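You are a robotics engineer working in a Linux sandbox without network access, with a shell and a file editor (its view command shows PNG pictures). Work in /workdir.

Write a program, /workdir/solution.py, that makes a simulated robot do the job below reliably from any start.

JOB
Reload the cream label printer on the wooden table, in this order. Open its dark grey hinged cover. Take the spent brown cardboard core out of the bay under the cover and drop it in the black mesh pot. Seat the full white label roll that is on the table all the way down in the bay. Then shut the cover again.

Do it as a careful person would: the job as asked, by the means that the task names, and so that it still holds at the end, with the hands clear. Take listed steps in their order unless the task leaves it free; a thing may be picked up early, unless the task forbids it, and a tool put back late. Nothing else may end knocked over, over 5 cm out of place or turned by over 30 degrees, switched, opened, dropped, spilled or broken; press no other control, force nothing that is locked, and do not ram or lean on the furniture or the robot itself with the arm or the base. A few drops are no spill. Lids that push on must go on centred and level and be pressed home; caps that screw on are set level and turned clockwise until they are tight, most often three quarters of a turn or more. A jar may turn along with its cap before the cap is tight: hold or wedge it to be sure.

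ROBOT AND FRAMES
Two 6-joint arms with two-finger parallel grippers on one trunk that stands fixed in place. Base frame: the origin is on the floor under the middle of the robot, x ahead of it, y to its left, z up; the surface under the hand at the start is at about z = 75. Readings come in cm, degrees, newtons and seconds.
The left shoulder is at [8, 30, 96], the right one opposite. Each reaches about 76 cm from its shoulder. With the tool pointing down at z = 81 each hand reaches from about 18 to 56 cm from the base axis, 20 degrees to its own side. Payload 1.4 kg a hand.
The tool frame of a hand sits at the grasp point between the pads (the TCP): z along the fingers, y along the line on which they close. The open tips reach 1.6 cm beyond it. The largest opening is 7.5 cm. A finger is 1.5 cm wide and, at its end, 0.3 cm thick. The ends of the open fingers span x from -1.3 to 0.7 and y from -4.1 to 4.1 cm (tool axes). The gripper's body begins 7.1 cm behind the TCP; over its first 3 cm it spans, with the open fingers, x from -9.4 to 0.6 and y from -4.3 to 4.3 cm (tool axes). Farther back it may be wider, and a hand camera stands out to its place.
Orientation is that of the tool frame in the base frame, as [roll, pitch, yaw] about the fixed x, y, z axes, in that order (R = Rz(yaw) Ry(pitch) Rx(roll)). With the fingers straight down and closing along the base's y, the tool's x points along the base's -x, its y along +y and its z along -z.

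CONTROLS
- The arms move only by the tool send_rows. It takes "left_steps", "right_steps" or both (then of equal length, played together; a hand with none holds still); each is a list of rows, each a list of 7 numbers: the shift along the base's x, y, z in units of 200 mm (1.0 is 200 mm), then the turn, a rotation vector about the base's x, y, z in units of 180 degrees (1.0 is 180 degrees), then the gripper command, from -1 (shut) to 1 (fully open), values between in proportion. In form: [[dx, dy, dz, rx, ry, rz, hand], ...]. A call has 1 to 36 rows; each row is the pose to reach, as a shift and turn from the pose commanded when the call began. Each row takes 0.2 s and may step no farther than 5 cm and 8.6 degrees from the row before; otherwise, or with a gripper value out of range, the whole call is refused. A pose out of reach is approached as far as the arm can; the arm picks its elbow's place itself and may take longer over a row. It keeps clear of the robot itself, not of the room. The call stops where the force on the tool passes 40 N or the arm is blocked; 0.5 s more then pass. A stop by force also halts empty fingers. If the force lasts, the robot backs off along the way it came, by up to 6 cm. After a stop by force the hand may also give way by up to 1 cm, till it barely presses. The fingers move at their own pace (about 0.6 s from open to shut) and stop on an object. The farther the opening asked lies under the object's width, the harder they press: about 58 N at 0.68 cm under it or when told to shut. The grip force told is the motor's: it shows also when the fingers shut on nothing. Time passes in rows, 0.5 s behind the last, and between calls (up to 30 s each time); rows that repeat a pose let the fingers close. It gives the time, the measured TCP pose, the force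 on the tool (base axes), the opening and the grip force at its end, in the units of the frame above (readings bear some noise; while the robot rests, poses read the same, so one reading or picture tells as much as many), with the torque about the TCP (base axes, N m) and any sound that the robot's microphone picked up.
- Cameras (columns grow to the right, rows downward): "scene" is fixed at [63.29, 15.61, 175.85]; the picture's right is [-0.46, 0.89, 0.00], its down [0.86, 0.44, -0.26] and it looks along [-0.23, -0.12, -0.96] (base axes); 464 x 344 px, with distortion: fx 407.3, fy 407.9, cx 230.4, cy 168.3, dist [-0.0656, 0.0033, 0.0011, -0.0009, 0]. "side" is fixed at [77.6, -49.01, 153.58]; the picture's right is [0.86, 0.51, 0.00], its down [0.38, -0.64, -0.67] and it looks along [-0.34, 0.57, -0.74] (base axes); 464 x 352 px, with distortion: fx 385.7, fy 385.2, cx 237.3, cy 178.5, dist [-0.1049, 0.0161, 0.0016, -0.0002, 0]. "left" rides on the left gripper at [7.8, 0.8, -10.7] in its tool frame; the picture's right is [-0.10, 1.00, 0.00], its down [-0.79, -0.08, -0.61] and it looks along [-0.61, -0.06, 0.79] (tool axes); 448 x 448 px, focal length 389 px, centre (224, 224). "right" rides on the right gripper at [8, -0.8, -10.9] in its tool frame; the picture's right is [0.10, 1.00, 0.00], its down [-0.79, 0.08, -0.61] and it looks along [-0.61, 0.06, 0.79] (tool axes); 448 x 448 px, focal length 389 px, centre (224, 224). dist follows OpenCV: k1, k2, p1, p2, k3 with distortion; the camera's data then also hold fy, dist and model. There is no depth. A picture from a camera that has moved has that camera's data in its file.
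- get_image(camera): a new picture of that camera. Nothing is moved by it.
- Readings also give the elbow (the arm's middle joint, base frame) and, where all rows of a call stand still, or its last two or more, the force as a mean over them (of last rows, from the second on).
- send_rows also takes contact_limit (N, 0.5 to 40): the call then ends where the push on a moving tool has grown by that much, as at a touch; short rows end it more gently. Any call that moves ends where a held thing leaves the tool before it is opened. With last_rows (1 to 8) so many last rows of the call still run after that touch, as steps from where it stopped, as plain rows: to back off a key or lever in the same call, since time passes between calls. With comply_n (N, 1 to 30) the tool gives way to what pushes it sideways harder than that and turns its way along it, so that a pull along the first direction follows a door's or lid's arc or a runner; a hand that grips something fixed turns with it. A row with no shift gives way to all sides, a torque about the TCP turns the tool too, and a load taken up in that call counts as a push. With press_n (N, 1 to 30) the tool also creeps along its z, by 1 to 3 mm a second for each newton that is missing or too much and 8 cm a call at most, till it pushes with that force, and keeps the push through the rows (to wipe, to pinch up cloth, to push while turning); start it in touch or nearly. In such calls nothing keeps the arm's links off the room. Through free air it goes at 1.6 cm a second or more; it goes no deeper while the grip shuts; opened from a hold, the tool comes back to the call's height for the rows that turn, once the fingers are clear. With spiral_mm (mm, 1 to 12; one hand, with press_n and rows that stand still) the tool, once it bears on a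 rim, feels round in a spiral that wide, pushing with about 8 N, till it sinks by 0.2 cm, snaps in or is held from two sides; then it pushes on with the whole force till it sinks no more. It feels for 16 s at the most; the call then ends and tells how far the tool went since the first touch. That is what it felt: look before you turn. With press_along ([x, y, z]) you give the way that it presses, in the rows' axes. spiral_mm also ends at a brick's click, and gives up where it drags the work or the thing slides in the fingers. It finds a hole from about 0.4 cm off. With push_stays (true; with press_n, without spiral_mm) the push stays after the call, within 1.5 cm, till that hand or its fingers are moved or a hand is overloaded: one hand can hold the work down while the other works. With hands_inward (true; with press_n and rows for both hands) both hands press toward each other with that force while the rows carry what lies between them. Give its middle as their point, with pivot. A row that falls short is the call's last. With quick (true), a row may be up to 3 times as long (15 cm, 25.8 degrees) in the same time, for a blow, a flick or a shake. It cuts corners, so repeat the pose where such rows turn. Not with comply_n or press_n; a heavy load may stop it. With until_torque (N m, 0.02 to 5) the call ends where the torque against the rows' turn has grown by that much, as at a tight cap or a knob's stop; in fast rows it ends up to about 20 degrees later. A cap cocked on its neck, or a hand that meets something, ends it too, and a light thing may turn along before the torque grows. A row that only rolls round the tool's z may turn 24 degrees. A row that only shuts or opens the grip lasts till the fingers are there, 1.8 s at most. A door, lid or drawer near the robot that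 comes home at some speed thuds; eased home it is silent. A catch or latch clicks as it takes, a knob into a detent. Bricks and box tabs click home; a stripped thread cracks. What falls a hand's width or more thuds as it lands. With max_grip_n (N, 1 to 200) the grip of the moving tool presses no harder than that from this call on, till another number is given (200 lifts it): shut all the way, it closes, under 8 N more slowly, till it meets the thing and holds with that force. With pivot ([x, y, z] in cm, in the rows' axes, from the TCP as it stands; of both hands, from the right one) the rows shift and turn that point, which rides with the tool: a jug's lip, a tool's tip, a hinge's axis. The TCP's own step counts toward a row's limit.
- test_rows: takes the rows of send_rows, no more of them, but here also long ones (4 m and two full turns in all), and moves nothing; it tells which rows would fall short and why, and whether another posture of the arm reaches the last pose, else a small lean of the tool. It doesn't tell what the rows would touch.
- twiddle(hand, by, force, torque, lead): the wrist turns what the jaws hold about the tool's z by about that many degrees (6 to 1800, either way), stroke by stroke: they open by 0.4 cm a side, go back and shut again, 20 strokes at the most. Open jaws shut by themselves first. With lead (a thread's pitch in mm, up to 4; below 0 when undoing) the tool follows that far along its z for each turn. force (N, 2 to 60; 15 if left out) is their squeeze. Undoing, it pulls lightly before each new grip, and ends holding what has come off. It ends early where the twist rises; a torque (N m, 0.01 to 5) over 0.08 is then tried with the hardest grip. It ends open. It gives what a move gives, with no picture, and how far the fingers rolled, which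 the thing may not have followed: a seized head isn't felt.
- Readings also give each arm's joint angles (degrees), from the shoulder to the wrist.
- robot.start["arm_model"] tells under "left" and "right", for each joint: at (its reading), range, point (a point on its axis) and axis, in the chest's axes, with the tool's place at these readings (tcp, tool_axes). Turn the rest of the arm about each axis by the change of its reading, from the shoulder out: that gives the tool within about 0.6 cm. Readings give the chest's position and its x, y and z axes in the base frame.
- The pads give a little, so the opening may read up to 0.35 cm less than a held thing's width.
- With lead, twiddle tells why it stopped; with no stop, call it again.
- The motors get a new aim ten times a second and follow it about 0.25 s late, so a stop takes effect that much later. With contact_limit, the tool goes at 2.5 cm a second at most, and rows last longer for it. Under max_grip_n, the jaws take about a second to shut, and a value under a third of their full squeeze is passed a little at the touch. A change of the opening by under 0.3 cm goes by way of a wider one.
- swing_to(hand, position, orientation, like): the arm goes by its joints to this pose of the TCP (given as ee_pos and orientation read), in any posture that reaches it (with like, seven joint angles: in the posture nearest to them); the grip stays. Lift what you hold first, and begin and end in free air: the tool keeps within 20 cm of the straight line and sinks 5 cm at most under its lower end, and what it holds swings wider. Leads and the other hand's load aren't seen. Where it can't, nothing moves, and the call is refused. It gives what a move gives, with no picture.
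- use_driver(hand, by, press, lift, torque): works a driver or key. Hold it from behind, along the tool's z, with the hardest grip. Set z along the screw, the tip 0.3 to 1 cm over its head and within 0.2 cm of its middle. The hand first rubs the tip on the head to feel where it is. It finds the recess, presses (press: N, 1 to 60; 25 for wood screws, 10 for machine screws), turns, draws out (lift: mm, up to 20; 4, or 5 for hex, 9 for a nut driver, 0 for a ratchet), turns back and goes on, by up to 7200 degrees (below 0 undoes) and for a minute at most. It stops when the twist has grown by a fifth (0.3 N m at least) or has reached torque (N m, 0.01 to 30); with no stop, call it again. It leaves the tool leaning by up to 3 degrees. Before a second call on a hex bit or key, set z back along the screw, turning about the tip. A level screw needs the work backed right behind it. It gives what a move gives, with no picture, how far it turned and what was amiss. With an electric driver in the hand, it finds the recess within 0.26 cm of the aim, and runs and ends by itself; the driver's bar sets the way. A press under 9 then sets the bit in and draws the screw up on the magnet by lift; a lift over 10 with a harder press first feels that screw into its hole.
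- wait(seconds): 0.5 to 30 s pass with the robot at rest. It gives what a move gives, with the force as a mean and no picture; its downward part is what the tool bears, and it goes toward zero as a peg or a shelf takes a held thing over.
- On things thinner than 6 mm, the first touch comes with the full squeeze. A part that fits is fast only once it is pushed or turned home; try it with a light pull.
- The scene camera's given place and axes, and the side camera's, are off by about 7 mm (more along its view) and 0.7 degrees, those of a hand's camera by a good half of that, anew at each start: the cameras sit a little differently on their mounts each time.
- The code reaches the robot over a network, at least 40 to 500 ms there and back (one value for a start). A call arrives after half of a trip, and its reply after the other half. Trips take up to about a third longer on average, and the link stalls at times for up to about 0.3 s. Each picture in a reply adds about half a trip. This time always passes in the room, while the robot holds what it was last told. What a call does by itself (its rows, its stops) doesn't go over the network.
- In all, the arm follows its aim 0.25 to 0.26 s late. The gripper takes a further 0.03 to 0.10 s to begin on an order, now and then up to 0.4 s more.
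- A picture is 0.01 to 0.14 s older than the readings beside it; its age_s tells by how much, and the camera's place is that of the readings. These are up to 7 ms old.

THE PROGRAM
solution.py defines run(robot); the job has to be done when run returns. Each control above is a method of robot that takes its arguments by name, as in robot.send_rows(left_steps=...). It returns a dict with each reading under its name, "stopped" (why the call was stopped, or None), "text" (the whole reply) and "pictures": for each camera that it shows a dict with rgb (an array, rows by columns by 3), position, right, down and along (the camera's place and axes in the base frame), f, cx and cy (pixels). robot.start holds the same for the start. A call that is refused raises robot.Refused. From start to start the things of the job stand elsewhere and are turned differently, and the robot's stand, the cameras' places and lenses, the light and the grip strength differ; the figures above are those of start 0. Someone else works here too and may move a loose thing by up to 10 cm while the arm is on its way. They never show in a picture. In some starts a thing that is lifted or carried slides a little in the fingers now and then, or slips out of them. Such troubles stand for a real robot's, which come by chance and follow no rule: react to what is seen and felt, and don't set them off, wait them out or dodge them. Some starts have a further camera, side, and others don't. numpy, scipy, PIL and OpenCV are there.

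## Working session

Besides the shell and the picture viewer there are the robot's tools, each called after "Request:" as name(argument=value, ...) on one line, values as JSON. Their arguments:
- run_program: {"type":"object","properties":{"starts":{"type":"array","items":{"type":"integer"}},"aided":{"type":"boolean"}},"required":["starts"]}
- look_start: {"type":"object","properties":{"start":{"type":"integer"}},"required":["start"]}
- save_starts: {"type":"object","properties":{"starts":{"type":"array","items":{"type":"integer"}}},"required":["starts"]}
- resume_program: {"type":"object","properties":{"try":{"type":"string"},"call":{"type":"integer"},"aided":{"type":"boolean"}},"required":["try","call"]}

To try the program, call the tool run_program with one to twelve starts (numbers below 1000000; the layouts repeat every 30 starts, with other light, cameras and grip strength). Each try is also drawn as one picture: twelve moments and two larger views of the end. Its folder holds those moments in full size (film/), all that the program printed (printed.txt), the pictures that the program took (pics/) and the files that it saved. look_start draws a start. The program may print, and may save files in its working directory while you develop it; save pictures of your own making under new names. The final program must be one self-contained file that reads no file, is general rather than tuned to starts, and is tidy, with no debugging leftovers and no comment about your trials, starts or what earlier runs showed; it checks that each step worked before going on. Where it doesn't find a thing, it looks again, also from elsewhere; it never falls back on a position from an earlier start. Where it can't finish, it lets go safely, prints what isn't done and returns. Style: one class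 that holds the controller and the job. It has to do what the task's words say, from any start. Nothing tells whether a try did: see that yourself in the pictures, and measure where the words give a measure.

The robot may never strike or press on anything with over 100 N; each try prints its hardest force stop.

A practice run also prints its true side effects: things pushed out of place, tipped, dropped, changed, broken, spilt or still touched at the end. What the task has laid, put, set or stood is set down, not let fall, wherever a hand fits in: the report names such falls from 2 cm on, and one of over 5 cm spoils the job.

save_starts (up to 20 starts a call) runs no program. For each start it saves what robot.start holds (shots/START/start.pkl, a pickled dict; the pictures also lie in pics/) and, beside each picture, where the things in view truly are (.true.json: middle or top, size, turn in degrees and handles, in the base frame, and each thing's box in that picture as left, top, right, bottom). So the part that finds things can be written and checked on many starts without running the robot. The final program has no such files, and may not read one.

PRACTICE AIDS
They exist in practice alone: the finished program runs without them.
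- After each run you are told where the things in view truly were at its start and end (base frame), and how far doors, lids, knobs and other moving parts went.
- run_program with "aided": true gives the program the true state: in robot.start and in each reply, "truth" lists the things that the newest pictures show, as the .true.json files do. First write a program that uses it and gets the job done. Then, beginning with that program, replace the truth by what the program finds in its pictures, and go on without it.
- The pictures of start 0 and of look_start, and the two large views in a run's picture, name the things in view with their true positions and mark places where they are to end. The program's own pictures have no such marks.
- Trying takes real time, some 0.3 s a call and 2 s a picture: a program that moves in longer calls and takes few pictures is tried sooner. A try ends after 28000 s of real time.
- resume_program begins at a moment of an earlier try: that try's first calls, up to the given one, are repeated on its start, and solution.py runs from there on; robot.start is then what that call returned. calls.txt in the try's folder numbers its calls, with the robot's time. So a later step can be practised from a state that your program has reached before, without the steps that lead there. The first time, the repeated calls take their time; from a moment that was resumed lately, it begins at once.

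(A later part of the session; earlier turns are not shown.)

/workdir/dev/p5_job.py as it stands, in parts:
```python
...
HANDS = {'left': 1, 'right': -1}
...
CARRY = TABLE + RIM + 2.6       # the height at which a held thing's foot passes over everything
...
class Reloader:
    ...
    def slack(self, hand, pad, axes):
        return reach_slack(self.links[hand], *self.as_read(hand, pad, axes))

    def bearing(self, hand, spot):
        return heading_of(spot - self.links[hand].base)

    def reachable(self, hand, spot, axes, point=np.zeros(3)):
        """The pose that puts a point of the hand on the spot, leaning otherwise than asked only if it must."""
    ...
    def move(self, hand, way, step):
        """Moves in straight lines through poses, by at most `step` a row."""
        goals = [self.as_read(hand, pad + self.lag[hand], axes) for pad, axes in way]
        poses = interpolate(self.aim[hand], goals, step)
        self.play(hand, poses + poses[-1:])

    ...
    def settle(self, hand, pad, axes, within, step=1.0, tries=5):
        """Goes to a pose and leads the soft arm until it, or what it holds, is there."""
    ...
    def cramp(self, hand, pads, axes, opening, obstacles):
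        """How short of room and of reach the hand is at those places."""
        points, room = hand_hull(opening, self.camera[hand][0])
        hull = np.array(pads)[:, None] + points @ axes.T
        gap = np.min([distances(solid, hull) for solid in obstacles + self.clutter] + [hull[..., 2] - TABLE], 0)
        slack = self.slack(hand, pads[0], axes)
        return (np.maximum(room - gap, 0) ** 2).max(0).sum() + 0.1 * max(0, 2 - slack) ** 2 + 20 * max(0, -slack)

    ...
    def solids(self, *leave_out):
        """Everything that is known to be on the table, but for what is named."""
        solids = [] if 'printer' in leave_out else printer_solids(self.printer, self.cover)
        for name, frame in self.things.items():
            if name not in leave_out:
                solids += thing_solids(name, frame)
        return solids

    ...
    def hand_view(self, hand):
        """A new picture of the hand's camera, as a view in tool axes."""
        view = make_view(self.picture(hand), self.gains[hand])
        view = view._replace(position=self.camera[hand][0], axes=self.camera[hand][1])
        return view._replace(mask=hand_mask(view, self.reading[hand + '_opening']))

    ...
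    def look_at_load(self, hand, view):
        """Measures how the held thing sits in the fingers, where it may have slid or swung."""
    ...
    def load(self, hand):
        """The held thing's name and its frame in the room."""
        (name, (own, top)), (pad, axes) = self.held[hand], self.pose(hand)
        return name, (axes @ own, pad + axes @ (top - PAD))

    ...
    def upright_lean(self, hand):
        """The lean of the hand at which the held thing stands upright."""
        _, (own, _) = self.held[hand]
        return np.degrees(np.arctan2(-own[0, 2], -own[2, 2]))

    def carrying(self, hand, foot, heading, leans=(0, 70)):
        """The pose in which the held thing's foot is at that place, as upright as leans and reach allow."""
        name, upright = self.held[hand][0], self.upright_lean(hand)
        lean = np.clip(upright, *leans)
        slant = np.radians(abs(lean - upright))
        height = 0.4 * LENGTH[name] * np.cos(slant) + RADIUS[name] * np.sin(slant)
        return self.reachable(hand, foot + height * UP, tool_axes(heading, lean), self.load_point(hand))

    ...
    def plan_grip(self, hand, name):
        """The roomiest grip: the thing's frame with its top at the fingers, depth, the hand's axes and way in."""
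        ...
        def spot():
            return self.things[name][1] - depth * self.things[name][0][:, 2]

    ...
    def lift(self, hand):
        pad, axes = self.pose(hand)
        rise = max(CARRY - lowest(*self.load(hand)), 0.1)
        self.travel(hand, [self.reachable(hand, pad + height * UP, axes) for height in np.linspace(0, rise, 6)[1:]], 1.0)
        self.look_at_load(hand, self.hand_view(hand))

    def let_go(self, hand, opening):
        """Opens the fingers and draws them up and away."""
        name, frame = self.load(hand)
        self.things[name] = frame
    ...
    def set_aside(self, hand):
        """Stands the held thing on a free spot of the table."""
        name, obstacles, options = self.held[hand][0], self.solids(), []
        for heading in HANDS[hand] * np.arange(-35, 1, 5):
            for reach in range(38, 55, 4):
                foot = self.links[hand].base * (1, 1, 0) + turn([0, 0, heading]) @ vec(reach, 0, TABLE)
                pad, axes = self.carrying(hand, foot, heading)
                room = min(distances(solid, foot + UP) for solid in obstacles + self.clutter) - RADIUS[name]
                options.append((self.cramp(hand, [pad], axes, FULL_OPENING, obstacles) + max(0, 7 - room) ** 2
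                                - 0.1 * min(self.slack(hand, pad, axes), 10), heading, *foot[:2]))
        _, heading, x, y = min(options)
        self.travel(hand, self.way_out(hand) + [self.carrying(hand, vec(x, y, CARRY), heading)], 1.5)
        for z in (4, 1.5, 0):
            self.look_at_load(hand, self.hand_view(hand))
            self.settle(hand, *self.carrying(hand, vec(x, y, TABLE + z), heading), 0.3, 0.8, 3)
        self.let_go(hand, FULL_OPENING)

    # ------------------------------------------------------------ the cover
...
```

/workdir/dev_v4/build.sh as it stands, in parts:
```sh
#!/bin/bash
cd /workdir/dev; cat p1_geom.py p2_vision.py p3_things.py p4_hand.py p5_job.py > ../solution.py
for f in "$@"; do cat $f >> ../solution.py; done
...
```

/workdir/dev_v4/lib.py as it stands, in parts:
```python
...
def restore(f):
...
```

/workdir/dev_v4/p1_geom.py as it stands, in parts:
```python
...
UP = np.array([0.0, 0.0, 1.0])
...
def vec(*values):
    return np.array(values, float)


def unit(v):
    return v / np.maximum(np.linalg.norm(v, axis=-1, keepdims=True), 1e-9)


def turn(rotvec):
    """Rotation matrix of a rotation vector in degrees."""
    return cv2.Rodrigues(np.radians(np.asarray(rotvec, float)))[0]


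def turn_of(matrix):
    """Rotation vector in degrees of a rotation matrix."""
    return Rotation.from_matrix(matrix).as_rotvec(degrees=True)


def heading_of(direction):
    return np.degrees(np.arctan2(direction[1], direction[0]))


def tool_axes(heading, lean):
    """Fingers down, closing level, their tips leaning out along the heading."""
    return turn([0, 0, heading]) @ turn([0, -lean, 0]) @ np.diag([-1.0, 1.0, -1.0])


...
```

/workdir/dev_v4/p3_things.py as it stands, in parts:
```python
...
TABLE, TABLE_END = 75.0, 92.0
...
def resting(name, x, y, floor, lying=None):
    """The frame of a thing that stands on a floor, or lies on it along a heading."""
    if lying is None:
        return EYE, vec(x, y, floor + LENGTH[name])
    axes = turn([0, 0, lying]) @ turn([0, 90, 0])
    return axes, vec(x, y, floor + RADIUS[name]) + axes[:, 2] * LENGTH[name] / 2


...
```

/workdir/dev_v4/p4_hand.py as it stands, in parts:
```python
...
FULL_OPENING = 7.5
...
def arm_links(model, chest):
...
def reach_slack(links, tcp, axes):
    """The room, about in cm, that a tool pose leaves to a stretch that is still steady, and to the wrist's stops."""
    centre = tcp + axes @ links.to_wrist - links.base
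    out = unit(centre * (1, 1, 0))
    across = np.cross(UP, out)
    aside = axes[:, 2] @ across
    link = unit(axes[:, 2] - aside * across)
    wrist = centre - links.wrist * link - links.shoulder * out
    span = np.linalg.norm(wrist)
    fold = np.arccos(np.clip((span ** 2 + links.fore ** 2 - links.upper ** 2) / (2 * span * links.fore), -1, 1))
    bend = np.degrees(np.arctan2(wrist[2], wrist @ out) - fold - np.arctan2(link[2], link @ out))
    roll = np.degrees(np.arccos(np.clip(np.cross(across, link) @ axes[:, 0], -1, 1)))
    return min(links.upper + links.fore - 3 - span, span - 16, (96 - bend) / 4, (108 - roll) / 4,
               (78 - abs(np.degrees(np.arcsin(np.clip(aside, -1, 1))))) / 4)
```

```bash
cd /workdir/dev; grep -v '^  GAP' /workdir/runs/023_start133/log.txt | cut -c1-160 | sed -n '/look_at_load/,$p' | grep -v 'look_in_bay\|find_printer\|park/\|image\|sight_printer\|look_at_printer' | awk '!/search_table/ || $4>0.8' | sed -n 1,66p; grep search_table /workdir/runs/023_start133/log.txt | head -3
```

```text
  fit027 look_at_load seen 0.97 n 64 cov 0.97 x [ 0.31 -0.03  0.05  0.11 -0.55 -0.08] dx [ 0.31 -0.03  0.05  0.11 -0.55 -0.08]
FAULT slip_core_drop_core:0.9,0,-25
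c53 t105.8 r drop_core/travel n20 [33.44, -11.73, 95.5] [-179.7, 32.3, -148.1] F [4.7, 1.7, 1.1] o 2.76 26.7 q4 119.6 lag [0.  0.  0.8]
c54 t107.3 r drop_core/travel n4 [33.01, -11.87, 95.57] [179.9, 56.7, -148.7] F [3.0, 0.9, 2.3] o 2.76 27.3 q4 146.1 lag [0.  0.  0.8]
c55 t109.5 r drop_core/travel n6 [33.0, -11.88, 95.74] [179.8, 57.0, -148.7] F [2.9, 1.7, 1.5] o 4.76 0.0 q4 146.1 lag [0.  0.  0.8]
c56 t111.0 r drop_core/travel n4 [32.87, -12.04, 95.56] [-179.1, 32.4, -147.7] F [-3.5, -1.1, -3.4] o 4.76 0.0 q4 120.8 lag [0.  0.  0.8]
c57 t115.1 r drop_core/travel n7 [30.7, -13.4, 95.84] [-179.5, 31.6, -152.1] F [4.0, 1.2, 1.3] o 0.0 0.1 q4 124.0 lag [0.  0.  0.8]
TROUBLE the core has slipped out of the fingers
c59 t118.8 r back_off/travel n6 [28.14, -14.51, 99.6] [-179.3, 30.9, -151.8] F [0.6, -2.6, -2.7] o 0.0 0.0 q4 119.3 lag [0. 0. 0.]
c60 t120.4 r back_off/set_opening n2 [28.17, -14.56, 99.68] [-179.6, 31.0, -151.9] F [-0.2, 0.6, -1.6] o 7.52 0.0 q4 119.3 lag [0. 0. 0.]
c68 t141.5 r look_in_pot/travel n15 [35.58, -16.52, 89.63] [-178.9, 6.1, -152.8] F [3.0, 1.8, -1.0] o 7.52 0.0 q4 102.3 lag [0. 0. 0.]
  fit046 look_on_table seen 0.26 n 126 cov 0.26 x [ 0.01 -0.7   0.    0.02 -0.29  0.16] dx [ 0.01 -0.7   0.    0.02 -0.29  0.16]
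  fit047 search_table seen 0.93 n 54 cov 0.93 x [ 31.11 -22.83   0.    -0.06] dx [-0.09 -0.03  0.   -0.06]
  fit048 search_table seen 0.91 n 55 cov 0.91 x [ 30.94 -22.55   0.    -0.39] dx [ 1.34 -2.15  0.   -0.39]
c71 t145.0 r look_in_pot/travel n6 [29.82, -22.26, 89.61] [-178.4, 6.5, 174.2] F [3.4, 1.4, 1.0] o 7.52 0.1 q4 120.9 lag [0. 0. 0.]
  fit049 look_on_table seen 0.94 n 124 cov 0.94 x [-0.55  0.65  0.   -0.43 -1.83 -1.4 ] dx [-0.55  0.65  0.   -0.43 -1.83 -1.4 ]
  fit050 search_table seen 0.99 n 65 cov 0.99 x [ 31.2  -22.83   0.    -0.14] dx [-0.   -0.03  0.   -0.14]
  fit051 search_table seen 0.98 n 65 cov 0.98 x [ 31.03 -22.62   0.    -0.44] dx [ 1.43 -1.82  0.   -0.44]
  fit053 search_table seen 1.00 n 36 cov 1.00 x [ 28.64 -10.35  -5.21   0.01] dx [-0.16  0.05 -5.21  0.01]
  fit056 search_table seen 0.99 n 37 cov 0.99 x [ 28.63 -10.33  11.89  -0.01] dx [-0.17 -0.33 11.89 -0.01]
c76 t157.3 r take/set_opening n2 [23.78, -46.31, 100.45] [-178.0, 17.6, 140.4] F [-0.8, 1.6, -2.0] o 4.8 0.1 q4 110.2 lag [0. 0. 0.]
c77 t162.1 r take/travel n20 [32.15, -10.43, 86.58] [179.9, -6.9, 177.8] F [1.2, -0.6, 1.6] o 4.8 0.1 q4 95.3 lag [0. 0. 0.]
  fit057 look_on_table seen 1.00 n 48 cov 1.00 x [-0.64  0.44 -1.5  -0.56 -0.42 -0.95] dx [-0.64  0.44 -1.5  -0.56 -0.42 -0.95]
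c79 t164.8 r take/settle n7 [31.21, -10.1, 83.07] [179.4, -7.7, 177.9] F [-0.5, -0.9, 1.2] o 4.8 0.0 q4 100.6 lag [0. 0. 0.]
c80 t165.9 r take/settle n2 [31.03, -10.14, 82.72] [179.4, -7.7, 177.9] F [0.3, -0.4, 1.5] o 4.8 0.1 q4 101.4 lag [-0.19  0.02 -0.31]
  LEFT take 0.3 0.15
  fit058 look_on_table seen 1.00 n 57 cov 1.00 x [-0.15  0.01 -0.   -0.02 -0.   -0.06] dx [-0.15  0.01 -0.   -0.02 -0.   -0.06]
c82 t168.4 r take/settle n6 [30.66, -10.07, 79.81] [179.4, -7.7, 177.9] F [0.9, 0.2, 1.7] o 4.8 0.1 q4 104.4 lag [-0.19  0.02 -0.31]
  LEFT take 0.25 0.13
  fit059 look_on_table seen 1.00 n 60 cov 1.00 x [-0.06 -0.03 -0.01  0.1   0.01  0.04] dx [-0.06 -0.03 -0.01  0.1   0.01  0.04]
c84 t170.5 r take/settle n4 [30.56, -10.09, 77.83] [179.5, -7.7, 177.9] F [0.3, -0.2, 2.0] o 4.8 0.0 q4 105.7 lag [-0.19  0.02 -0.31]
  LEFT take 0.25 0.24
  fit060 look_on_table seen 1.00 n 61 cov 1.00 x [-0.01  0.01  0.    0.1   0.    0.05] dx [-0.01  0.01  0.    0.1   0.    0.05]
c86 t173.4 r take/grip n3 [30.36, -10.12, 77.63] [179.5, -8.2, 177.8] F [-0.9, -0.8, 1.1] o 2.84 26.9 q4 105.7 lag [-0.19  0.02 -0.31]
c87 t174.7 r take/grip n3 [30.36, -10.12, 77.63] [179.5, -8.2, 177.9] F [-0.9, -0.4, 0.5] o 2.84 27.4 q4 105.7 lag [-0.19  0.02 -0.31]
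c88 t178.9 r lift/travel n17 [30.22, -10.27, 91.12] [-179.9, -9.0, 177.8] F [0.7, -0.5, -2.5] o 2.84 27.0 q4 91.8 lag [0.  0.  0.8]
  fit061 look_at_load seen 0.99 n 38 cov 0.99 x [-0.34 -0.06  0.09  0.05 -1.05 -0.56] dx [-0.34 -0.06  0.09  0.05 -1.05 -0.56]
c90 t181.8 r drop_core/travel n8 [26.92, -18.64, 95.19] [178.0, 30.6, -162.7] F [-0.2, 0.9, 1.0] o 2.84 26.9 q4 133.7 lag [0.  0.  0.8]
  fit062 look_at_load seen 0.96 n 37 cov 0.96 x [ 0.    0.01  0.    0.02 -0.03 -0.22] dx [ 0.    0.01  0.    0.02 -0.03 -0.22]
  fit063 look_on_table seen 1.00 n 31 cov 1.00 x [-0.    0.22  0.    0.34  0.5  -0.21] dx [-0.    0.22  0.    0.34  0.5  -0.21]
c92 t185.0 r drop_core/settle n9 [32.57, -22.06, 93.02] [178.8, 29.7, -162.3] F [-3.4, -0.5, -1.4] o 2.84 26.8 q4 131.4 lag [0.  0.  0.8]
c93 t186.1 r drop_core/settle n2 [32.95, -21.95, 92.78] [178.8, 29.9, -162.2] F [-2.9, -0.3, -1.2] o 2.84 26.8 q4 131.4 lag [0.33 0.08 0.43]
  LEFT drop_core 0.3 0.29
  fit064 look_at_load seen 0.94 n 37 cov 0.94 x [-0.01  0.   -0.01  0.01  0.31 -0.13] dx [-0.01  0.   -0.01  0.01  0.31 -0.13]
  fit065 look_on_table seen 0.68 n 17 cov 0.68 x [-0.18  0.17 -0.    0.22 -0.17 -0.11] dx [-0.18  0.17 -0.    0.22 -0.17 -0.11]
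c95 t189.9 r drop_core/travel n12 [30.44, -21.78, 93.17] [-168.7, 76.9, 159.9] F [1.6, -2.3, 0.2] o 2.84 27.0 q4 147.6 lag [0.  0.  0.8]
c96 t191.1 r drop_core/settle n2 [30.42, -21.79, 93.16] [-170.3, 76.9, 158.2] F [0.8, -2.5, 0.4] o 2.84 27.0 q4 147.6 lag [0.  0.  0.8]
c97 t192.2 r drop_core/settle n2 [30.66, -21.51, 93.13] [-173.7, 77.1, 154.9] F [-0.6, 0.0, 2.2] o 2.84 27.1 q4 147.5 lag [0.12 0.06 0.43]
c98 t193.4 r drop_core/settle n2 [30.58, -21.65, 92.75] [-172.6, 77.1, 156.0] F [0.1, 0.6, 0.9] o 2.84 26.7 q4 148.4 lag [ 0.05 -0.1   0.08]
  LEFT drop_core 0.3 0.14
c99 t195.7 r drop_core/settle n8 [30.66, -21.57, 86.72] [-173.6, 77.2, 155.2] F [-1.3, -0.1, 2.4] o 2.84 26.7 q4 155.4 lag [ 0.05 -0.1   0.08]
  LEFT drop_core 0.3 0.26
c100 t197.1 r let_go/set_opening n2 [30.55, -21.7, 86.54] [-172.2, 77.2, 156.7] F [-1.2, 1.9, 0.0] o 3.84 0.1 q4 156.0 lag [ 0.05 -0.1   0.08]
c101 t198.2 r drop_core/let_go n10 [30.16, -22.0, 86.89] [-167.6, 76.8, 161.0] F [0.6, -1.0, -1.9] o 3.84 0.1 q4 155.2 lag [ 0.05 -0.1   0.08]
c102 t199.2 r look_in_pot/travel n14 [30.16, -22.0, 86.89] [-167.7, 76.8, 160.9] F [0.3, -0.9, -2.1] o 3.84 0.1 q4 155.2 lag [0. 0. 0.]
c103 t200.1 r look_in_pot/travel n14 [30.16, -21.99, 86.9] [-167.7, 76.8, 160.9] F [0.9, -0.4, -2.1] o 3.84 0.2 q4 155.2 lag [0. 0. 0.]
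TROUBLE the right arm falls short of [ 30. -23.  90.]
c104 t201.1 r back_off/travel n7 [30.17, -21.98, 86.9] [-167.8, 76.8, 160.9] F [1.0, -0.4, -1.9] o 3.84 0.0 q4 155.2 lag [0. 0. 0.]
c105 t202.0 r back_off/travel n7 [30.17, -21.98, 86.9] [-167.8, 76.8, 160.8] F [1.9, -1.4, -1.0] o 3.84 0.0 q4 155.2 lag [0. 0. 0.]
TROUBLE the right arm falls short of [ 26. -20.  88.]
c106 t203.0 r back_off/travel n7 [30.17, -21.97, 86.91] [-167.9, 76.8, 160.8] F [1.0, -1.4, -1.5] o 3.84 0.0 q4 155.1 lag [0. 0. 0.]
c107 t203.9 r back_off/travel n7 [30.17, -21.97, 86.91] [-167.9, 76.8, 160.7] F [0.2, -0.3, -2.5] o 3.84 0.1 q4 155.1 lag [0. 0. 0.]
TROUBLE the right arm falls short of [ 26. -20.  88.]
c108 t204.9 r back_off/travel n7 [30.18, -21.96, 86.92] [-168.0, 76.8, 160.7] F [0.8, -1.1, -1.3] o 3.84 0.0 q4 155.1 lag [0. 0. 0.]
c109 t205.8 r back_off/travel n7 [30.18, -21.95, 86.92] [-168.0, 76.8, 160.6] F [0.6, -0.5, -2.2] o 3.84 0.1 q4 155.1 lag [0. 0. 0.]
TROUBLE the right arm falls short of [ 26. -20.  88.]
  fit015 search_table seen 1.00 n 65 cov 1.00 x [ 36.8  -16.1    0.    -0.14] dx [ 0.   -0.1   0.   -0.14]
  fit016 search_table seen 1.00 n 65 cov 1.00 x [ 36.59 -15.94   0.    -0.44] dx [ 1.79 -1.54  0.   -0.44]
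  fit047 search_table seen 0.93 n 54 cov 0.93 x [ 31.11 -22.83   0.    -0.06] dx [-0.09 -0.03  0.   -0.06]
```

View /workdir/runs/023_start133/film.png

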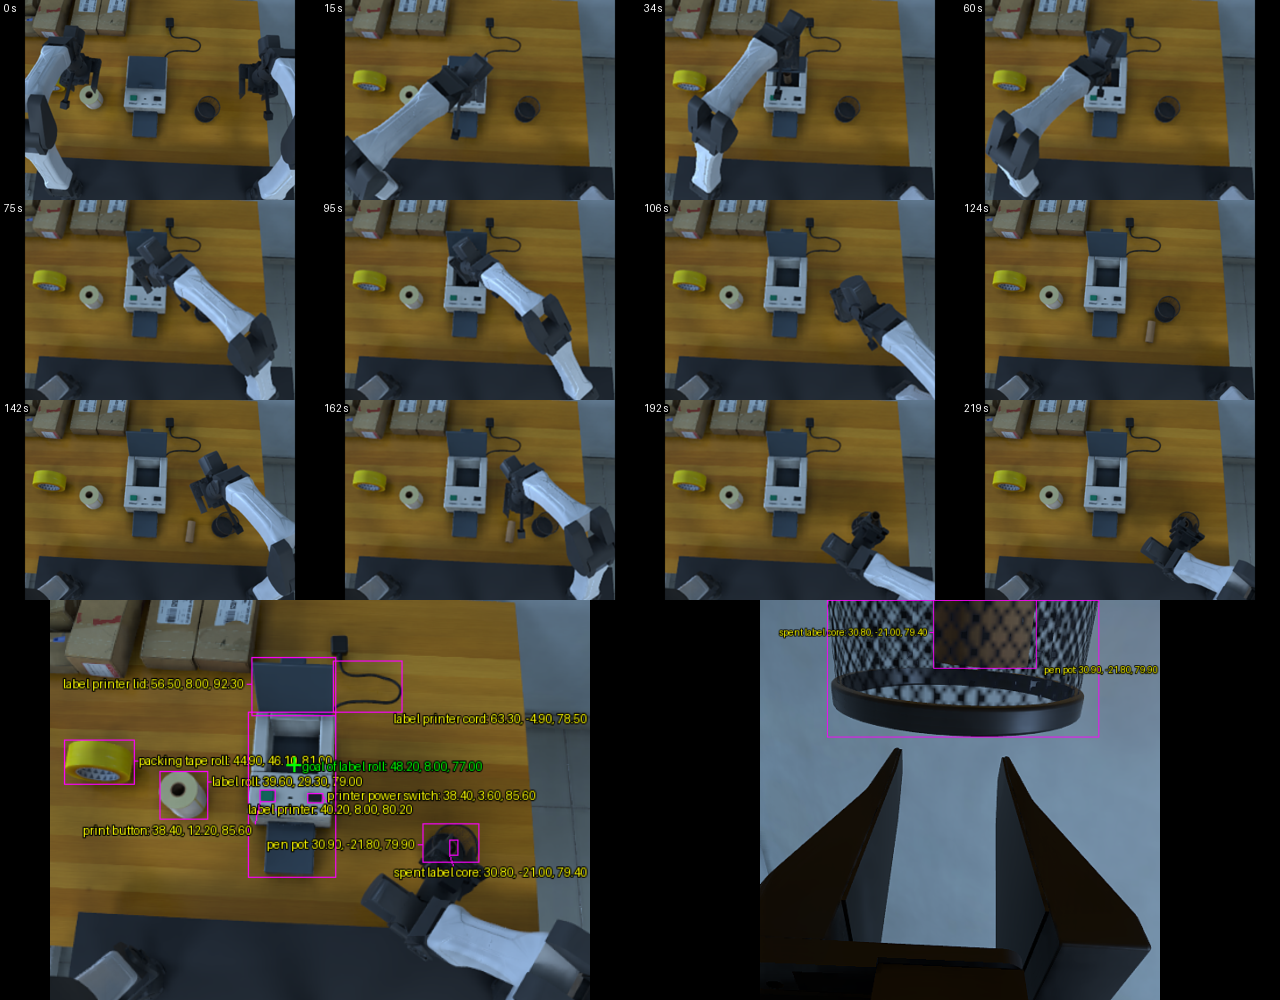

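```bash
cd /workdir/dev; grep search_table /workdir/runs/020_start133/log.txt | awk '$4>0.9' | cut -c1-100| head; tail -3 /workdir/runs/020_start133/printed.txt; sed -n 98,104p /workdir/runs/023_start133/calls.txt | cut -c1-250; python3 -c "
import pickle;st=pickle.load(open('/workdir/shots/133/start.pkl','rb'));print(st['arm_model']['right']['range'])"
cp /workdir/solution.py /workdir/dev/keep_solution.txt
cat > /workdir/solution.py <<'E'
def run(robot):
    print(robot.start['right_joint angles'], robot.start['right_elbow'])
    for row in ([0,0,.03,0,0,0,0],[.03,0,0,0,0,0,0],[-.03,0,0,0,0,0,0],[0,0,0,0,.01,0,0],[-.01,0,.03,0,.004,0,0],[.2,0,.3,0,.1,0,0]):
        print(row, robot.test_rows(right_steps=[row])['text'])
    r=robot.send_rows(right_steps=[[-.005*k,0,.03*k,0,.004*k,0,0] for k in range(1,8)])
    print('\n'.join(l for l in r['text'].split('\n') if not l.startswith('left')))
E
```

```text
  fit015 search_table seen 0.99 n 65 cov 0.99 x [ 36.8  -16.1    0.    -0.15] dx [-0.   -0.1   0.   
  fit016 search_table seen 1.00 n 65 cov 1.00 x [ 36.59 -15.95   0.    -0.44] dx [ 1.79 -1.55  0.   
  fit047 search_table seen 0.94 n 69 cov 0.93 x [39.51 28.52  0.   -0.06] dx [-0.09  0.12  0.   -0.0
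c124 trouble: the roll has slipped out of the fingers
c140 ['shut_cover', '_play2'] None ['heard: click']
The core is in the pot, the roll is seated and the cover is shut.
98 193.4 s send_rows
99 195.7 s send_rows
100 197.1 s send_rows
101 198.2 s send_rows
102 199.2 s send_rows
103 200.1 s send_rows
104 201.1 s send_rows
[[-148.0, 173.0], [-88.0, 118.0], [0.0, 0.0], [2.0, 175.0], [-88.0, 88.0], [2.0, 178.0], [-118.0, 118.0]]
```

Request:
resume_program(try="023_start133", call=101)

```text
start 133: the program ran to its end; ended at 201 s after 7 calls; force stops 0; side effects: none; picture: runs/024_start133/film.png
truly, at the start (base frame, cm): label printer lid middle [48.1, 8.0, 85.9], turned to -0.0 degrees (shut 0.0, open 105.0); pen pot middle [36.5, -15.1, 79.9], turned 74.0 degrees; label roll middle [39.6, 29.3, 79.0], turned -169.0 degrees; print button middle [38.4, 12.2, 85.6], slid to -0.0 (shut 0.0, open 0.3); packing tape roll middle [44.9, 46.1, 81.0], turned -89.0 degrees; label printer middle [40.2, 8.0, 80.2], turned -90.0 degrees; printer power switch middle [38.4, 3.6, 85.6], turned to 12.0 degrees (shut -12.0, open 12.0); label printer cord middle [63.3, -4.9, 78.5]; gashed adapter box lid middle [78.6, 24.9, 79.8], turned to -0.0 degrees (shut 0.0, open 170.0); flat adapter box lid middle [78.7, 36.6, 79.8], turned to -0.0 degrees (shut 0.0, open 170.0); gashed adapter box middle [78.6, 24.5, 77.4], turned -92.0 degrees; flat adapter box middle [78.7, 36.2, 77.4], turned -92.0 degrees
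truly, at the end (base frame, cm): label printer lid middle [56.5, 8.0, 92.3], turned to 105.0 degrees (shut 0.0, open 105.0); spent label core middle [30.8, -21.0, 79.4], turned -49.0 degrees; pen pot middle [30.9, -21.8, 79.9], turned 75.0 degrees; label roll middle [39.6, 29.3, 79.0], turned -169.0 degrees; printer roll bay top [48.2, 8.0, 77.0], turned -90.0 degrees; printer power switch middle [38.4, 3.6, 85.6], turned to 12.0 degrees (shut -12.0, open 12.0); packing tape roll middle [44.9, 46.1, 81.0], turned -89.0 degrees; label printer middle [40.2, 8.0, 80.2], turned -90.0 degrees; print button middle [38.4, 12.2, 85.6], slid to -0.0 (shut 0.0, open 0.3); label printer cord middle [63.3, -4.9, 78.5]; free end of the full spare tape roll middle [27.4, 89.0, 98.4], turned to 0.0 degrees (shut -10.0, open 178.0)
truly, parts that move: label printer lid turns from 0 (shut) to 105 (open) degrees: -0 at the start, -0 to 105 on the way, 105 at the end; print button slides from 0 (shut) to 3 (open) mm: -0 at the start, -0 to -0 on the way, -0 at the end; printer power switch turns from -12 (shut) to 12 (open) degrees: 12 at the start, 12 to 12 on the way, 12 at the end; gashed adapter box lid turns from 0 (shut) to 170 (open) degrees: -0 at the start, -0 to -0 on the way, -0 at the end; flat adapter box lid turns from 0 (shut) to 170 (open) degrees: -0 at the start, -0 to -0 on the way, -0 at the end; free end of the full spare tape roll turns from -10 (shut) to 178 (open) degrees: 0 at the start, 0 to 0 on the way, 0 at the end
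[55.1, 2.2, 0.0, 155.2, 8.8, 166.7, 72.9] [7.7, -27.51, 122.4]
[0, 0, 0.03, 0, 0, 0, 0] every row is in reach
[0.03, 0, 0, 0, 0, 0, 0] every row is in reach
[-0.03, 0, 0, 0, 0, 0, 0] right hand would fall short: row 1 (row 1: the arm would meet the robot's body; short by 0.6 cm and 0.0 degrees; no clear posture reaches the last pose from here; it does with the tool turned by [3.0, 10.0, -11.0] degrees about the base axes)
[0, 0, 0, 0, 0.01, 0, 0] every row is in reach
[-0.01, 0, 0.03, 0, 0.004, 0, 0] right hand would fall short: row 1 (row 1: the arm would meet the robot's body; short by 0.6 cm and 1.0 degrees; no clear posture reaches the last pose from here; it does with the tool turned by [3.0, 10.0, -11.0] degrees about the base axes)
[0.2, 0, 0.3, 0, 0.1, 0, 0] every row is in reach
time: 200.6
right_ee_pos: [30.17, -21.99, 86.89]
right_orientation: [-167.8, 76.8, 160.8]
right_ft_force: [1.1, -0.5, -2.1]
right_moment: [0.04, 0.05, 0.03]
right_opening: 3.84
right_grip_force: 0.1
right_joint angles: [55.1, 2.2, 0.0, 155.1, 8.8, 166.7, 73.0]
right_elbow: [7.7, -27.51, 122.4]
right hand out of reach, approached as far as the arm can: row 1 (row 1: the arm would meet the robot's body; short by 0.5 cm and 1.0 degrees)
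right joints allow a turn about the tool's z of: [40.0, 0.0]
chest position: [-0.0, 0.01, 95.99]
chest axes: [[1.0, 0.0, 0.0], [0.0, 1.0, 0.0], [0.0, 0.0, 1.0]]
```

```bash
cd /workdir/dev; cat p1_geom.py p2_vision.py p3_things.py p4_hand.py > ../solution.py; cat >> ../solution.py <<'E'

def run(robot):
    st = robot.start
    links = arm_links(st['arm_model']['right'], np.array(st['chest position']))
    print(links)
    tcp0 = np.array(st['right_ee_pos']); a0 = Rotation.from_euler('xyz', st['right_orientation'], degrees=True).as_matrix()
    for lean, z, aside in ((77, 92, -35), (77, 92, 0), (35, 103, 0), (35, 103, -30), (10, 110, 0)):
        print('lean', lean, 'wrist z', z, 'aside', aside)
        for y in (-36, -30, -24, -18, -12, -6):
            line = ''
            for x in (10, 13, 16, 19, 22, 25):
                w = vec(x, y, z)
                axes = tool_axes(heading_of(w - links.base) + aside, lean)
                tcp = w - axes @ links.to_wrist
                mid = vec(42, -22, 100)
                rows = [[*((p - tcp0) / 20).tolist(), *(turn_of(axes @ a0.T) / 180).tolist(), 1] for p in (tcp + 12 * unit((w - links.base) * (1, 1, 0)) + vec(4, 0, 0), tcp)]
                t = robot.test_rows(right_steps=rows)['text']
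                c = 'ok' if 'every row' in t else ('o1' if 'row 2' not in t and 'rows 1' not in t else ('BODY' if 'body' in t else ('SELF' if 'meet' in t else 'far')))
                line += f' {c:>4}({reach_slack(links, tcp, axes):5.1f})'
            print(f'{y:4}', line)
E
```

```text
(no output)
```

Request:
run_program(starts=[133])

```text
start 133: the program ran to its end; ended at 42 s after 180 calls; force stops 0; side effects: none; picture: runs/025_start133/film.png
truly, at the start (base frame, cm): label printer lid middle [48.1, 8.0, 85.9], turned to -0.0 degrees (shut 0.0, open 105.0); pen pot middle [36.5, -15.1, 79.9], turned 74.0 degrees; label roll middle [39.6, 29.3, 79.0], turned -169.0 degrees; print button middle [38.4, 12.2, 85.6], slid to -0.0 (shut 0.0, open 0.3); packing tape roll middle [44.9, 46.1, 81.0], turned -89.0 degrees; label printer middle [40.2, 8.0, 80.2], turned -90.0 degrees; printer power switch middle [38.4, 3.6, 85.6], turned to 12.0 degrees (shut -12.0, open 12.0); label printer cord middle [63.3, -4.9, 78.5]; gashed adapter box lid middle [78.6, 24.9, 79.8], turned to -0.0 degrees (shut 0.0, open 170.0); flat adapter box lid middle [78.7, 36.6, 79.8], turned to -0.0 degrees (shut 0.0, open 170.0); gashed adapter box middle [78.6, 24.5, 77.4], turned -92.0 degrees; flat adapter box middle [78.7, 36.2, 77.4], turned -92.0 degrees
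truly, at the end (base frame, cm): label printer lid middle [48.1, 8.0, 85.9], turned to -0.0 degrees (shut 0.0, open 105.0); pen pot middle [36.5, -15.1, 79.9], turned 74.0 degrees; label roll middle [39.6, 29.3, 79.0], turned -169.0 degrees; print button middle [38.4, 12.2, 85.6], slid to -0.0 (shut 0.0, open 0.3); packing tape roll middle [44.9, 46.1, 81.0], turned -89.0 degrees; label printer middle [40.2, 8.0, 80.2], turned -90.0 degrees; printer power switch middle [38.4, 3.6, 85.6], turned to 12.0 degrees (shut -12.0, open 12.0); label printer cord middle [63.3, -4.9, 78.5]; gashed adapter box lid middle [78.6, 24.9, 79.8], turned to -0.0 degrees (shut 0.0, open 170.0); flat adapter box lid middle [78.7, 36.6, 79.8], turned to -0.0 degrees (shut 0.0, open 170.0); gashed adapter box middle [78.6, 24.5, 77.4], turned -92.0 degrees; flat adapter box middle [78.7, 36.2, 77.4], turned -92.0 degrees
truly, parts that move: label printer lid turns from 0 (shut) to 105 (open) degrees: -0 at the start, -0 to -0 on the way, -0 at the end; print button slides from 0 (shut) to 3 (open) mm: -0 at the start, -0 to -0 on the way, -0 at the end; printer power switch turns from -12 (shut) to 12 (open) degrees: 12 at the start, 12 to 12 on the way, 12 at the end; gashed adapter box lid turns from 0 (shut) to 170 (open) degrees: -0 at the start, -0 to -0 on the way, -0 at the end; flat adapter box lid turns from 0 (shut) to 170 (open) degrees: -0 at the start, -0 to -0 on the way, -0 at the end
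1.66307790e+01]))
lean 77 wrist z 92 aside -35
 -36   far(-13.3)  far(-14.0)  far(-12.8)  far(-10.4)  far( -7.8)  far( -5.0)
 -30   far(-10.5)  far(-13.1)  far(-13.8)  far(-11.6)  far( -8.8)  far( -5.9)
 -24   far(-13.2)  far(-14.0)  far(-12.8)  far(-10.4)  far( -7.8)  far( -5.0)
 -18  BODY(-12.0)  far(-10.8)  far( -9.2)  far( -7.2)  far( -5.0)   ok( -2.5)
 -12    o1( -6.5) BODY( -5.6)   ok( -4.4)   ok( -2.8)   ok( -0.9)   ok(  1.2)
  -6    o1( -0.7) BODY( -0.0)   ok(  1.0)   ok(  2.3)   ok(  3.8)   ok(  5.6)
lean 77 wrist z 92 aside 0
 -36    o1(-12.9)  far(-13.7)  far(-12.6)  far(-10.4)  far( -7.8)  far( -5.0)
 -30   far(-10.3)  far(-12.8)  far(-13.5)  far(-11.6)  far( -8.8)  far( -5.9)
 -24    o1(-12.9)  far(-13.7)  far(-12.6)  far(-10.4)  far( -7.8)  far( -5.0)
 -18    o1(-11.9)  far(-10.8)  far( -9.2)  far( -7.2)  far( -5.0)   ok( -2.5)
 -12    o1( -6.5) BODY( -5.6)  far( -4.4)  far( -2.8)   ok( -1.0)   ok(  1.1)
  -6    o1( -0.7) BODY( -0.1) BODY(  0.9)   ok(  2.2)   ok(  3.8)   ok(  5.5)
lean 35 wrist z 103 aside 0
 -36  BODY( -2.9) BODY( -2.6) BODY( -1.8) BODY( -0.6)   ok(  1.0)   ok(  2.9)
 -30  BODY( -2.7) BODY( -2.9) BODY( -2.4) BODY( -1.3)   ok(  0.3)   ok(  2.3)
 -24  BODY( -2.9) BODY( -2.6) BODY( -1.9) BODY( -0.6)   ok(  1.0)   ok(  2.9)
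 -18    o1( -1.4) BODY( -0.9)   ok(  0.1)   ok(  1.4)   ok(  3.0)   ok(  4.8)
 -12    o1(  1.9) BODY(  2.5) BODY(  3.4)   ok(  4.6)   ok(  6.1)   ok(  7.8)
  -6    o1(  6.3) BODY(  6.9) BODY(  7.7)   ok(  8.8)   ok( 10.1)   ok( 11.6)
lean 35 wrist z 103 aside -30
 -36  BODY( -2.6) BODY( -2.2) BODY( -1.4)   ok( -0.2)   ok(  1.5)   ok(  3.4)
 -30  BODY( -2.5) BODY( -2.6) BODY( -2.0) BODY( -0.9)   ok(  0.8)   ok(  2.7)
 -24  BODY( -2.6) BODY( -2.2) BODY( -1.4)   ok( -0.2)   ok(  1.4)   ok(  3.4)
 -18  BODY( -1.0) BODY( -0.4)   ok(  0.5)   ok(  1.8)   ok(  3.5)   ok(  5.3)
 -12  BODY(  2.3) BODY(  3.0)   ok(  3.9)   ok(  5.1)   ok(  6.6)   ok(  8.3)
  -6  BODY(  6.8) BODY(  7.3)   ok(  8.2)   ok(  9.3)   ok( 10.6)   ok( 12.1)
lean 10 wrist z 110 aside 0
 -36  BODY(  1.1) BODY(  2.3) BODY(  3.5) BODY(  4.6)   ok(  5.5)   ok(  6.1)
 -30  BODY( -0.9) BODY(  1.0) BODY(  2.7) BODY(  4.0) BODY(  5.1)   ok(  5.9)
 -24  BODY(  1.1) BODY(  2.2) BODY(  3.5) BODY(  4.6)   ok(  5.5)   ok(  6.1)
 -18  BODY(  3.9) BODY(  4.4) BODY(  5.0)   ok(  5.6)   ok(  6.2)   ok(  6.6)
 -12    ok(  5.8)   ok(  6.0)   ok(  6.3)   ok(  6.5)   ok(  6.7)   ok(  6.9)
  -6    ok(  6.8)   ok(  6.8)   ok(  6.9)   ok(  6.9)   ok(  6.9)   ok(  6.8)
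```

```bash
cd /workdir/dev; grep -v '^  GAP' /workdir/runs/023_start126/log.txt | cut -c1-160 | sed -n '/^c11[5-9] /,/^c133 /p' | awk '!/look_at_load/ || $4>0.7' | grep -v image | head -40; grep -v '^  GAP' /workdir/runs/023_start121/log.txt | grep set_aside | cut -c1-160; python3 -c "
import pickle,numpy as np
exec(open('lib.py').read())
st=load('/workdir/shots/133/start.pkl');print(arm_links(st['arm_model']['right'],np.array(st['chest position'])))"; ls /workdir/runs/023_start126/s13*
```

```text
c115 t198.8 l take/settle n2 [45.71, 24.65, 79.6] [-179.2, 2.9, 164.4] F [-4.3, 0.9, 0.2] o 7.51 0.1 q4 84.9 lag [-0.07 -0.14 -0.15]
  LEFT take 0.14 0.07
  fit059 look_on_table seen 0.94 n 116 cov 0.99 x [-0.03  0.11 -1.55  0.11  0.12 -0.04] dx [-0.03  0.11 -1.55  0.11  0.12 -0.04]
c117 t200.7 l take/grip n3 [45.71, 24.64, 79.6] [-179.2, 2.7, 164.4] F [-5.8, 0.0, 0.9] o 7.26 51.9 q4 84.7 lag [-0.07 -0.14 -0.15]
c118 t201.9 l take/grip n3 [45.71, 24.64, 79.6] [-179.2, 2.7, 164.4] F [-5.5, 0.8, 1.4] o 7.26 51.7 q4 84.7 lag [-0.07 -0.14 -0.15]
c119 t205.9 l lift/travel n17 [45.6, 24.72, 92.1] [-179.2, 6.4, 164.5] F [-0.5, -0.2, -4.3] o 7.26 51.6 q4 74.0 lag [0.  0.  0.8]
  fit060 look_at_load seen 0.93 n 114 cov 0.97 x [ 0.02 -0.09  0.    0.23 -0.11 -1.1 ] dx [ 0.02 -0.09  0.    0.23 -0.11 -1.1 ]
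c121 t209.8 l set_aside/travel n13 [54.22, 20.55, 94.62] [-175.2, 73.3, 171.3] F [-0.1, 0.6, -0.6] o 7.26 51.6 q4 130.2 lag [0.  0.  0.8]
  fit061 look_at_load seen 0.81 n 114 cov 0.61 x [-0.02  0.    0.08  0.15 -0.08 -0.08] dx [-0.02  0.    0.08  0.15 -0.08 -0.08]
  fit062 look_at_load seen 0.81 n 115 cov 0.61 x [ 0.12  0.   -0.42  0.2  11.84 -0.04] dx [ 0.12  0.   -0.42  0.2  11.84 -0.04]
  fit063 look_at_load seen 0.81 n 115 cov 0.62 x [ -0.05   0.     0.59   0.09 -12.02  -0.11] dx [ -0.05   0.     0.59   0.09 -12.02  -0.11]
c123 t214.9 l set_aside/settle n13 [53.93, 20.62, 85.44] [-175.2, 73.3, 171.4] F [0.0, 1.7, -0.2] o 7.26 51.5 q4 135.6 lag [0.  0.  0.8]
c124 t216.1 l set_aside/settle n3 [54.13, 20.52, 85.49] [-175.3, 73.0, 171.3] F [-2.4, 1.2, -2.4] o 7.26 51.7 q4 134.9 lag [ 0.58 -0.18  1.48]
c125 t217.1 l set_aside/settle n2 [54.62, 20.38, 85.74] [-175.3, 72.7, 171.2] F [-1.0, 0.4, -4.7] o 7.26 52.0 q4 133.4 lag [ 1.04 -0.29  2.13]
  LEFT set_aside 0.3 0.70
c127 t220.3 l set_aside/settle n4 [54.63, 20.43, 84.1] [-175.3, 72.4, 171.2] F [-2.4, 1.3, 0.8] o 7.26 52.1 q4 133.3 lag [ 1.16 -0.31  2.5 ]
  LEFT set_aside 0.3 0.28
c129 t223.2 l set_aside/settle n3 [55.25, 20.25, 83.71] [-175.1, 74.6, 171.4] F [-2.4, 1.1, 1.9] o 7.26 51.6 q4 132.6 lag [ 1.16 -0.31  2.5 ]
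c130 t224.4 l set_aside/settle n3 [55.4, 20.18, 83.62] [-175.0, 76.3, 171.5] F [0.7, 0.5, 3.5] o 7.26 51.7 q4 132.8 lag [ 0.75 -0.23  1.57]
c131 t225.6 l set_aside/settle n3 [55.18, 20.3, 83.51] [-174.8, 77.9, 171.8] F [1.2, 0.7, 1.5] o 7.26 52.2 q4 133.9 lag [ 0.17 -0.1   0.69]
TROUBLE something holds up the left hand at [56. 21. 84.]
c133 t231.2 l lift/travel n17 [54.13, 20.54, 92.85] [-173.9, 77.8, 172.7] F [-0.3, 0.7, -5.2] o 7.26 51.9 q4 135.1 lag [0.  0.  0.8]
Links(base=array([  6.  , -29.99,  95.99]), shoulder=np.float64(2.000024999843752), upper=np.float64(26.40383494873425), fore=np.float64(25.221928950815794), wrist=np.float64(7.4012875417077995), to_wrist=array([ -4.41,  -0.01, -16.63]))
/workdir/runs/023_start126/s134_left.pkl
/workdir/runs/023_start126/s136_scene.pkl
/workdir/runs/023_start126/s137_side.pkl
/workdir/runs/023_start126/s139_left.pkl
```

View /workdir/runs/023_start126/film.png

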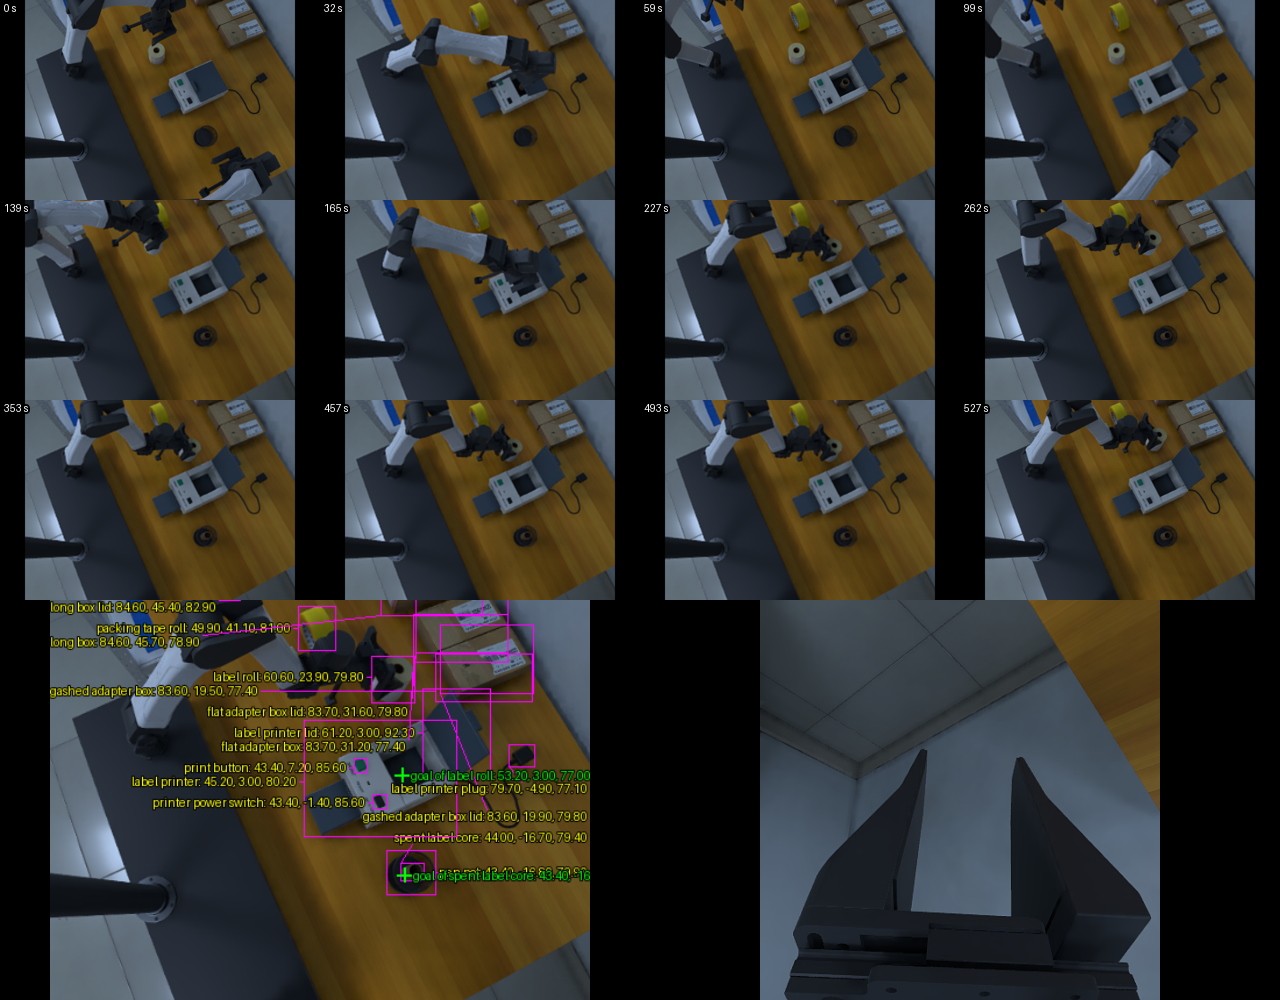

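```bash
cd /workdir/dev; python3 - <<'E'
def edit(f,*pairs):
    s=open(f).read()
    for a,b in pairs:
        assert s.count(a)==1,(s.count(a),a)
        s=s.replace(a,b)
    open(f,'w').write(s)
edit('p5_job.py',('''        for z in (4, 1.5, 0):
            self.look_at_load(hand, self.hand_view(hand))
            self.settle(hand, *self.carrying(hand, vec(x, y, TABLE + z), heading), 0.3, 0.8, 3)
        self.let_go(hand, FULL_OPENING)
''','''        self.look_at_load(hand, self.hand_view(hand))
        self.settle(hand, *self.carrying(hand, vec(x, y, TABLE + 3), heading), 0.3, 0.8)
        self.move(hand, [self.carrying(hand, vec(x, y, TABLE), heading)], 0.4)
        self.let_go(hand, FULL_OPENING)
'''))
edit('p4_hand.py',('''    """The room, about in cm, that a tool pose leaves to a stretch that is still steady, and to the wrist's stops."""''',
'''    """The room, about in cm, that a tool pose leaves to a steady stretch, to the wrist's stops and to the trunk."""'''),
('''               (78 - abs(np.degrees(np.arcsin(np.clip(aside, -1, 1))))) / 4)''',
'''               (78 - abs(np.degrees(np.arcsin(np.clip(aside, -1, 1))))) / 4, centre[0] - 13, centre @ out - 17)'''))
E
cat > t29.py <<'E'
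exec(open('lib.py').read())
st=load('/workdir/shots/126/start.pkl')
j,cam,d=restore('/workdir/runs/021_start126/s059_right.pkl')
j.links={h:arm_links(st['arm_model'][h],np.array(st['chest position'])) for h in HANDS}
hand='right'; print('upright',j.upright_lean(hand))
lean=lambda a: round(float(np.degrees(np.arccos(-a[2,2]))))
for px,py in [(26,-12),(27,-20),(28,-30),(33,-38),(31,-22),(36,-15),(36,-11),(42,-27),(43,-35),(58,-12),(66,-8),(68,-18),(64,-30)]:
    top=vec(px,py,TABLE+9.8); hd=j.bearing(hand,top); out=[]
    for x,y,z in ((-5,5,13.1),(0,0,11.6),(0,0,7.3),(.4,0,1.2)):
        try: p,a=j.carrying(hand,top+turn([0,0,hd])@vec(x,y,z-9.8),hd,(0,34)); out.append((lean(a),round(float(j.slack(hand,p,a)),1)))
        except RuntimeError: out.append('X')
    axes=tool_axes(hd,8)
    try: p,a=j.reachable(hand,top+5*UP+1.5*axes[:,0],axes); out.append(('look',lean(a)))
    except RuntimeError: out.append('X')
    print(px,py,out)
hand='left'; j.held={}; j.things={}
for x,y in [(29,20),(30,30),(33,40),(38,30),(39,13),(50,15),(63,18),(68,22),(70,14),(60,36)]:
    j.things['roll']=resting('roll',x,y,TABLE)
    f,depth,axes,wi=j.plan_grip(hand,'roll'); spot=f[1]-depth*f[0][:,2]; out=[]
    for o in [wi[0]*(1,1,0)+(CARRY+7-spot[2])*UP]+wi+[13*UP]:
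        try: p,a=j.reachable(hand,spot+o,axes); out.append(lean(a))
        except RuntimeError: out.append('X')
    print(x,y,'heading %.0f'%heading_of(axes[:,2]),'bearing %.0f'%j.bearing(hand,spot),lean(axes),out,'cramp %.2f'%j.cramp(hand,spot+np.array(wi[::-1]+[2*UP,10*UP]),axes,7.5,j.solids('roll')))
E
python3 t29.py
```

```text
upright 33.48395764082879
26 -12 [(12, 0.2), (33, 1.6), (33, 1.6), (33, 1.9), ('look', 8)]
27 -20 [(17, 0.2), (32, 0.3), (32, 0.3), (30, 0.2), ('look', 8)]
28 -30 [(16, 0.3), (27, 0.3), (27, 0.3), (27, 0.1), ('look', 8)]
33 -38 [(33, 0.0), (33, 4.0), (33, 4.0), (33, 1.9), ('look', 8)]
31 -22 [(29, 0.3), (33, 2.8), (33, 2.8), (33, 1.0), ('look', 8)]
36 -15 [(33, 4.0), (33, 10.3), (33, 10.3), (33, 7.5), ('look', 8)]
36 -11 [(33, 4.1), (33, 11.0), (33, 11.0), (33, 9.5), ('look', 8)]
42 -27 [(33, 8.1), (33, 12.4), (33, 11.9), (33, 9.4), ('look', 8)]
43 -35 [(33, 9.0), (33, 13.3), (33, 12.7), (33, 10.3), ('look', 8)]
58 -12 [(33, 5.1), (33, 1.8), (33, 3.5), (33, 4.9), ('look', 23)]
66 -8 [(39, 0.2), (47, 0.4), (44, 0.3), (42, 0.4), ('look', 43)]
68 -18 [(37, 0.1), (45, 0.4), (42, 0.3), (40, 0.4), ('look', 40)]
64 -30 [(33, 3.0), (34, 0.0), (33, 1.1), (33, 2.4), ('look', 29)]
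29 20 heading -68 bearing -23 38 [38, 38, 38, 38, 38, 38, 38] cramp 0.02
30 30 heading -50 bearing 0 40 [40, 40, 40, 40, 40, 40, 40] cramp 0.01
33 40 heading -5 bearing 20 38 [38, 38, 38, 37, 38, 38, 38] cramp 0.00
38 30 heading 0 bearing 0 40 [40, 40, 40, 37, 40, 40, 40] cramp 0.00
39 13 heading -27 bearing -27 40 [40, 40, 40, 40, 40, 40, 40] cramp 0.00
50 15 heading -49 bearing -19 40 [40, 40, 40, 40, 40, 40, 40] cramp 0.00
63 18 heading -37 bearing -12 40 [40, 40, 40, 40, 40, 40, 40] cramp 0.04
68 22 heading -7 bearing -7 42 [42, 42, 42, 42, 42, 42, 46] cramp 0.00
70 14 heading -39 bearing -14 52 [52, 52, 52, 52, 52, 52, 59] cramp 0.67
60 36 heading 6 bearing 6 40 [40, 40, 40, 40, 40, 40, 40] cramp 0.00
```

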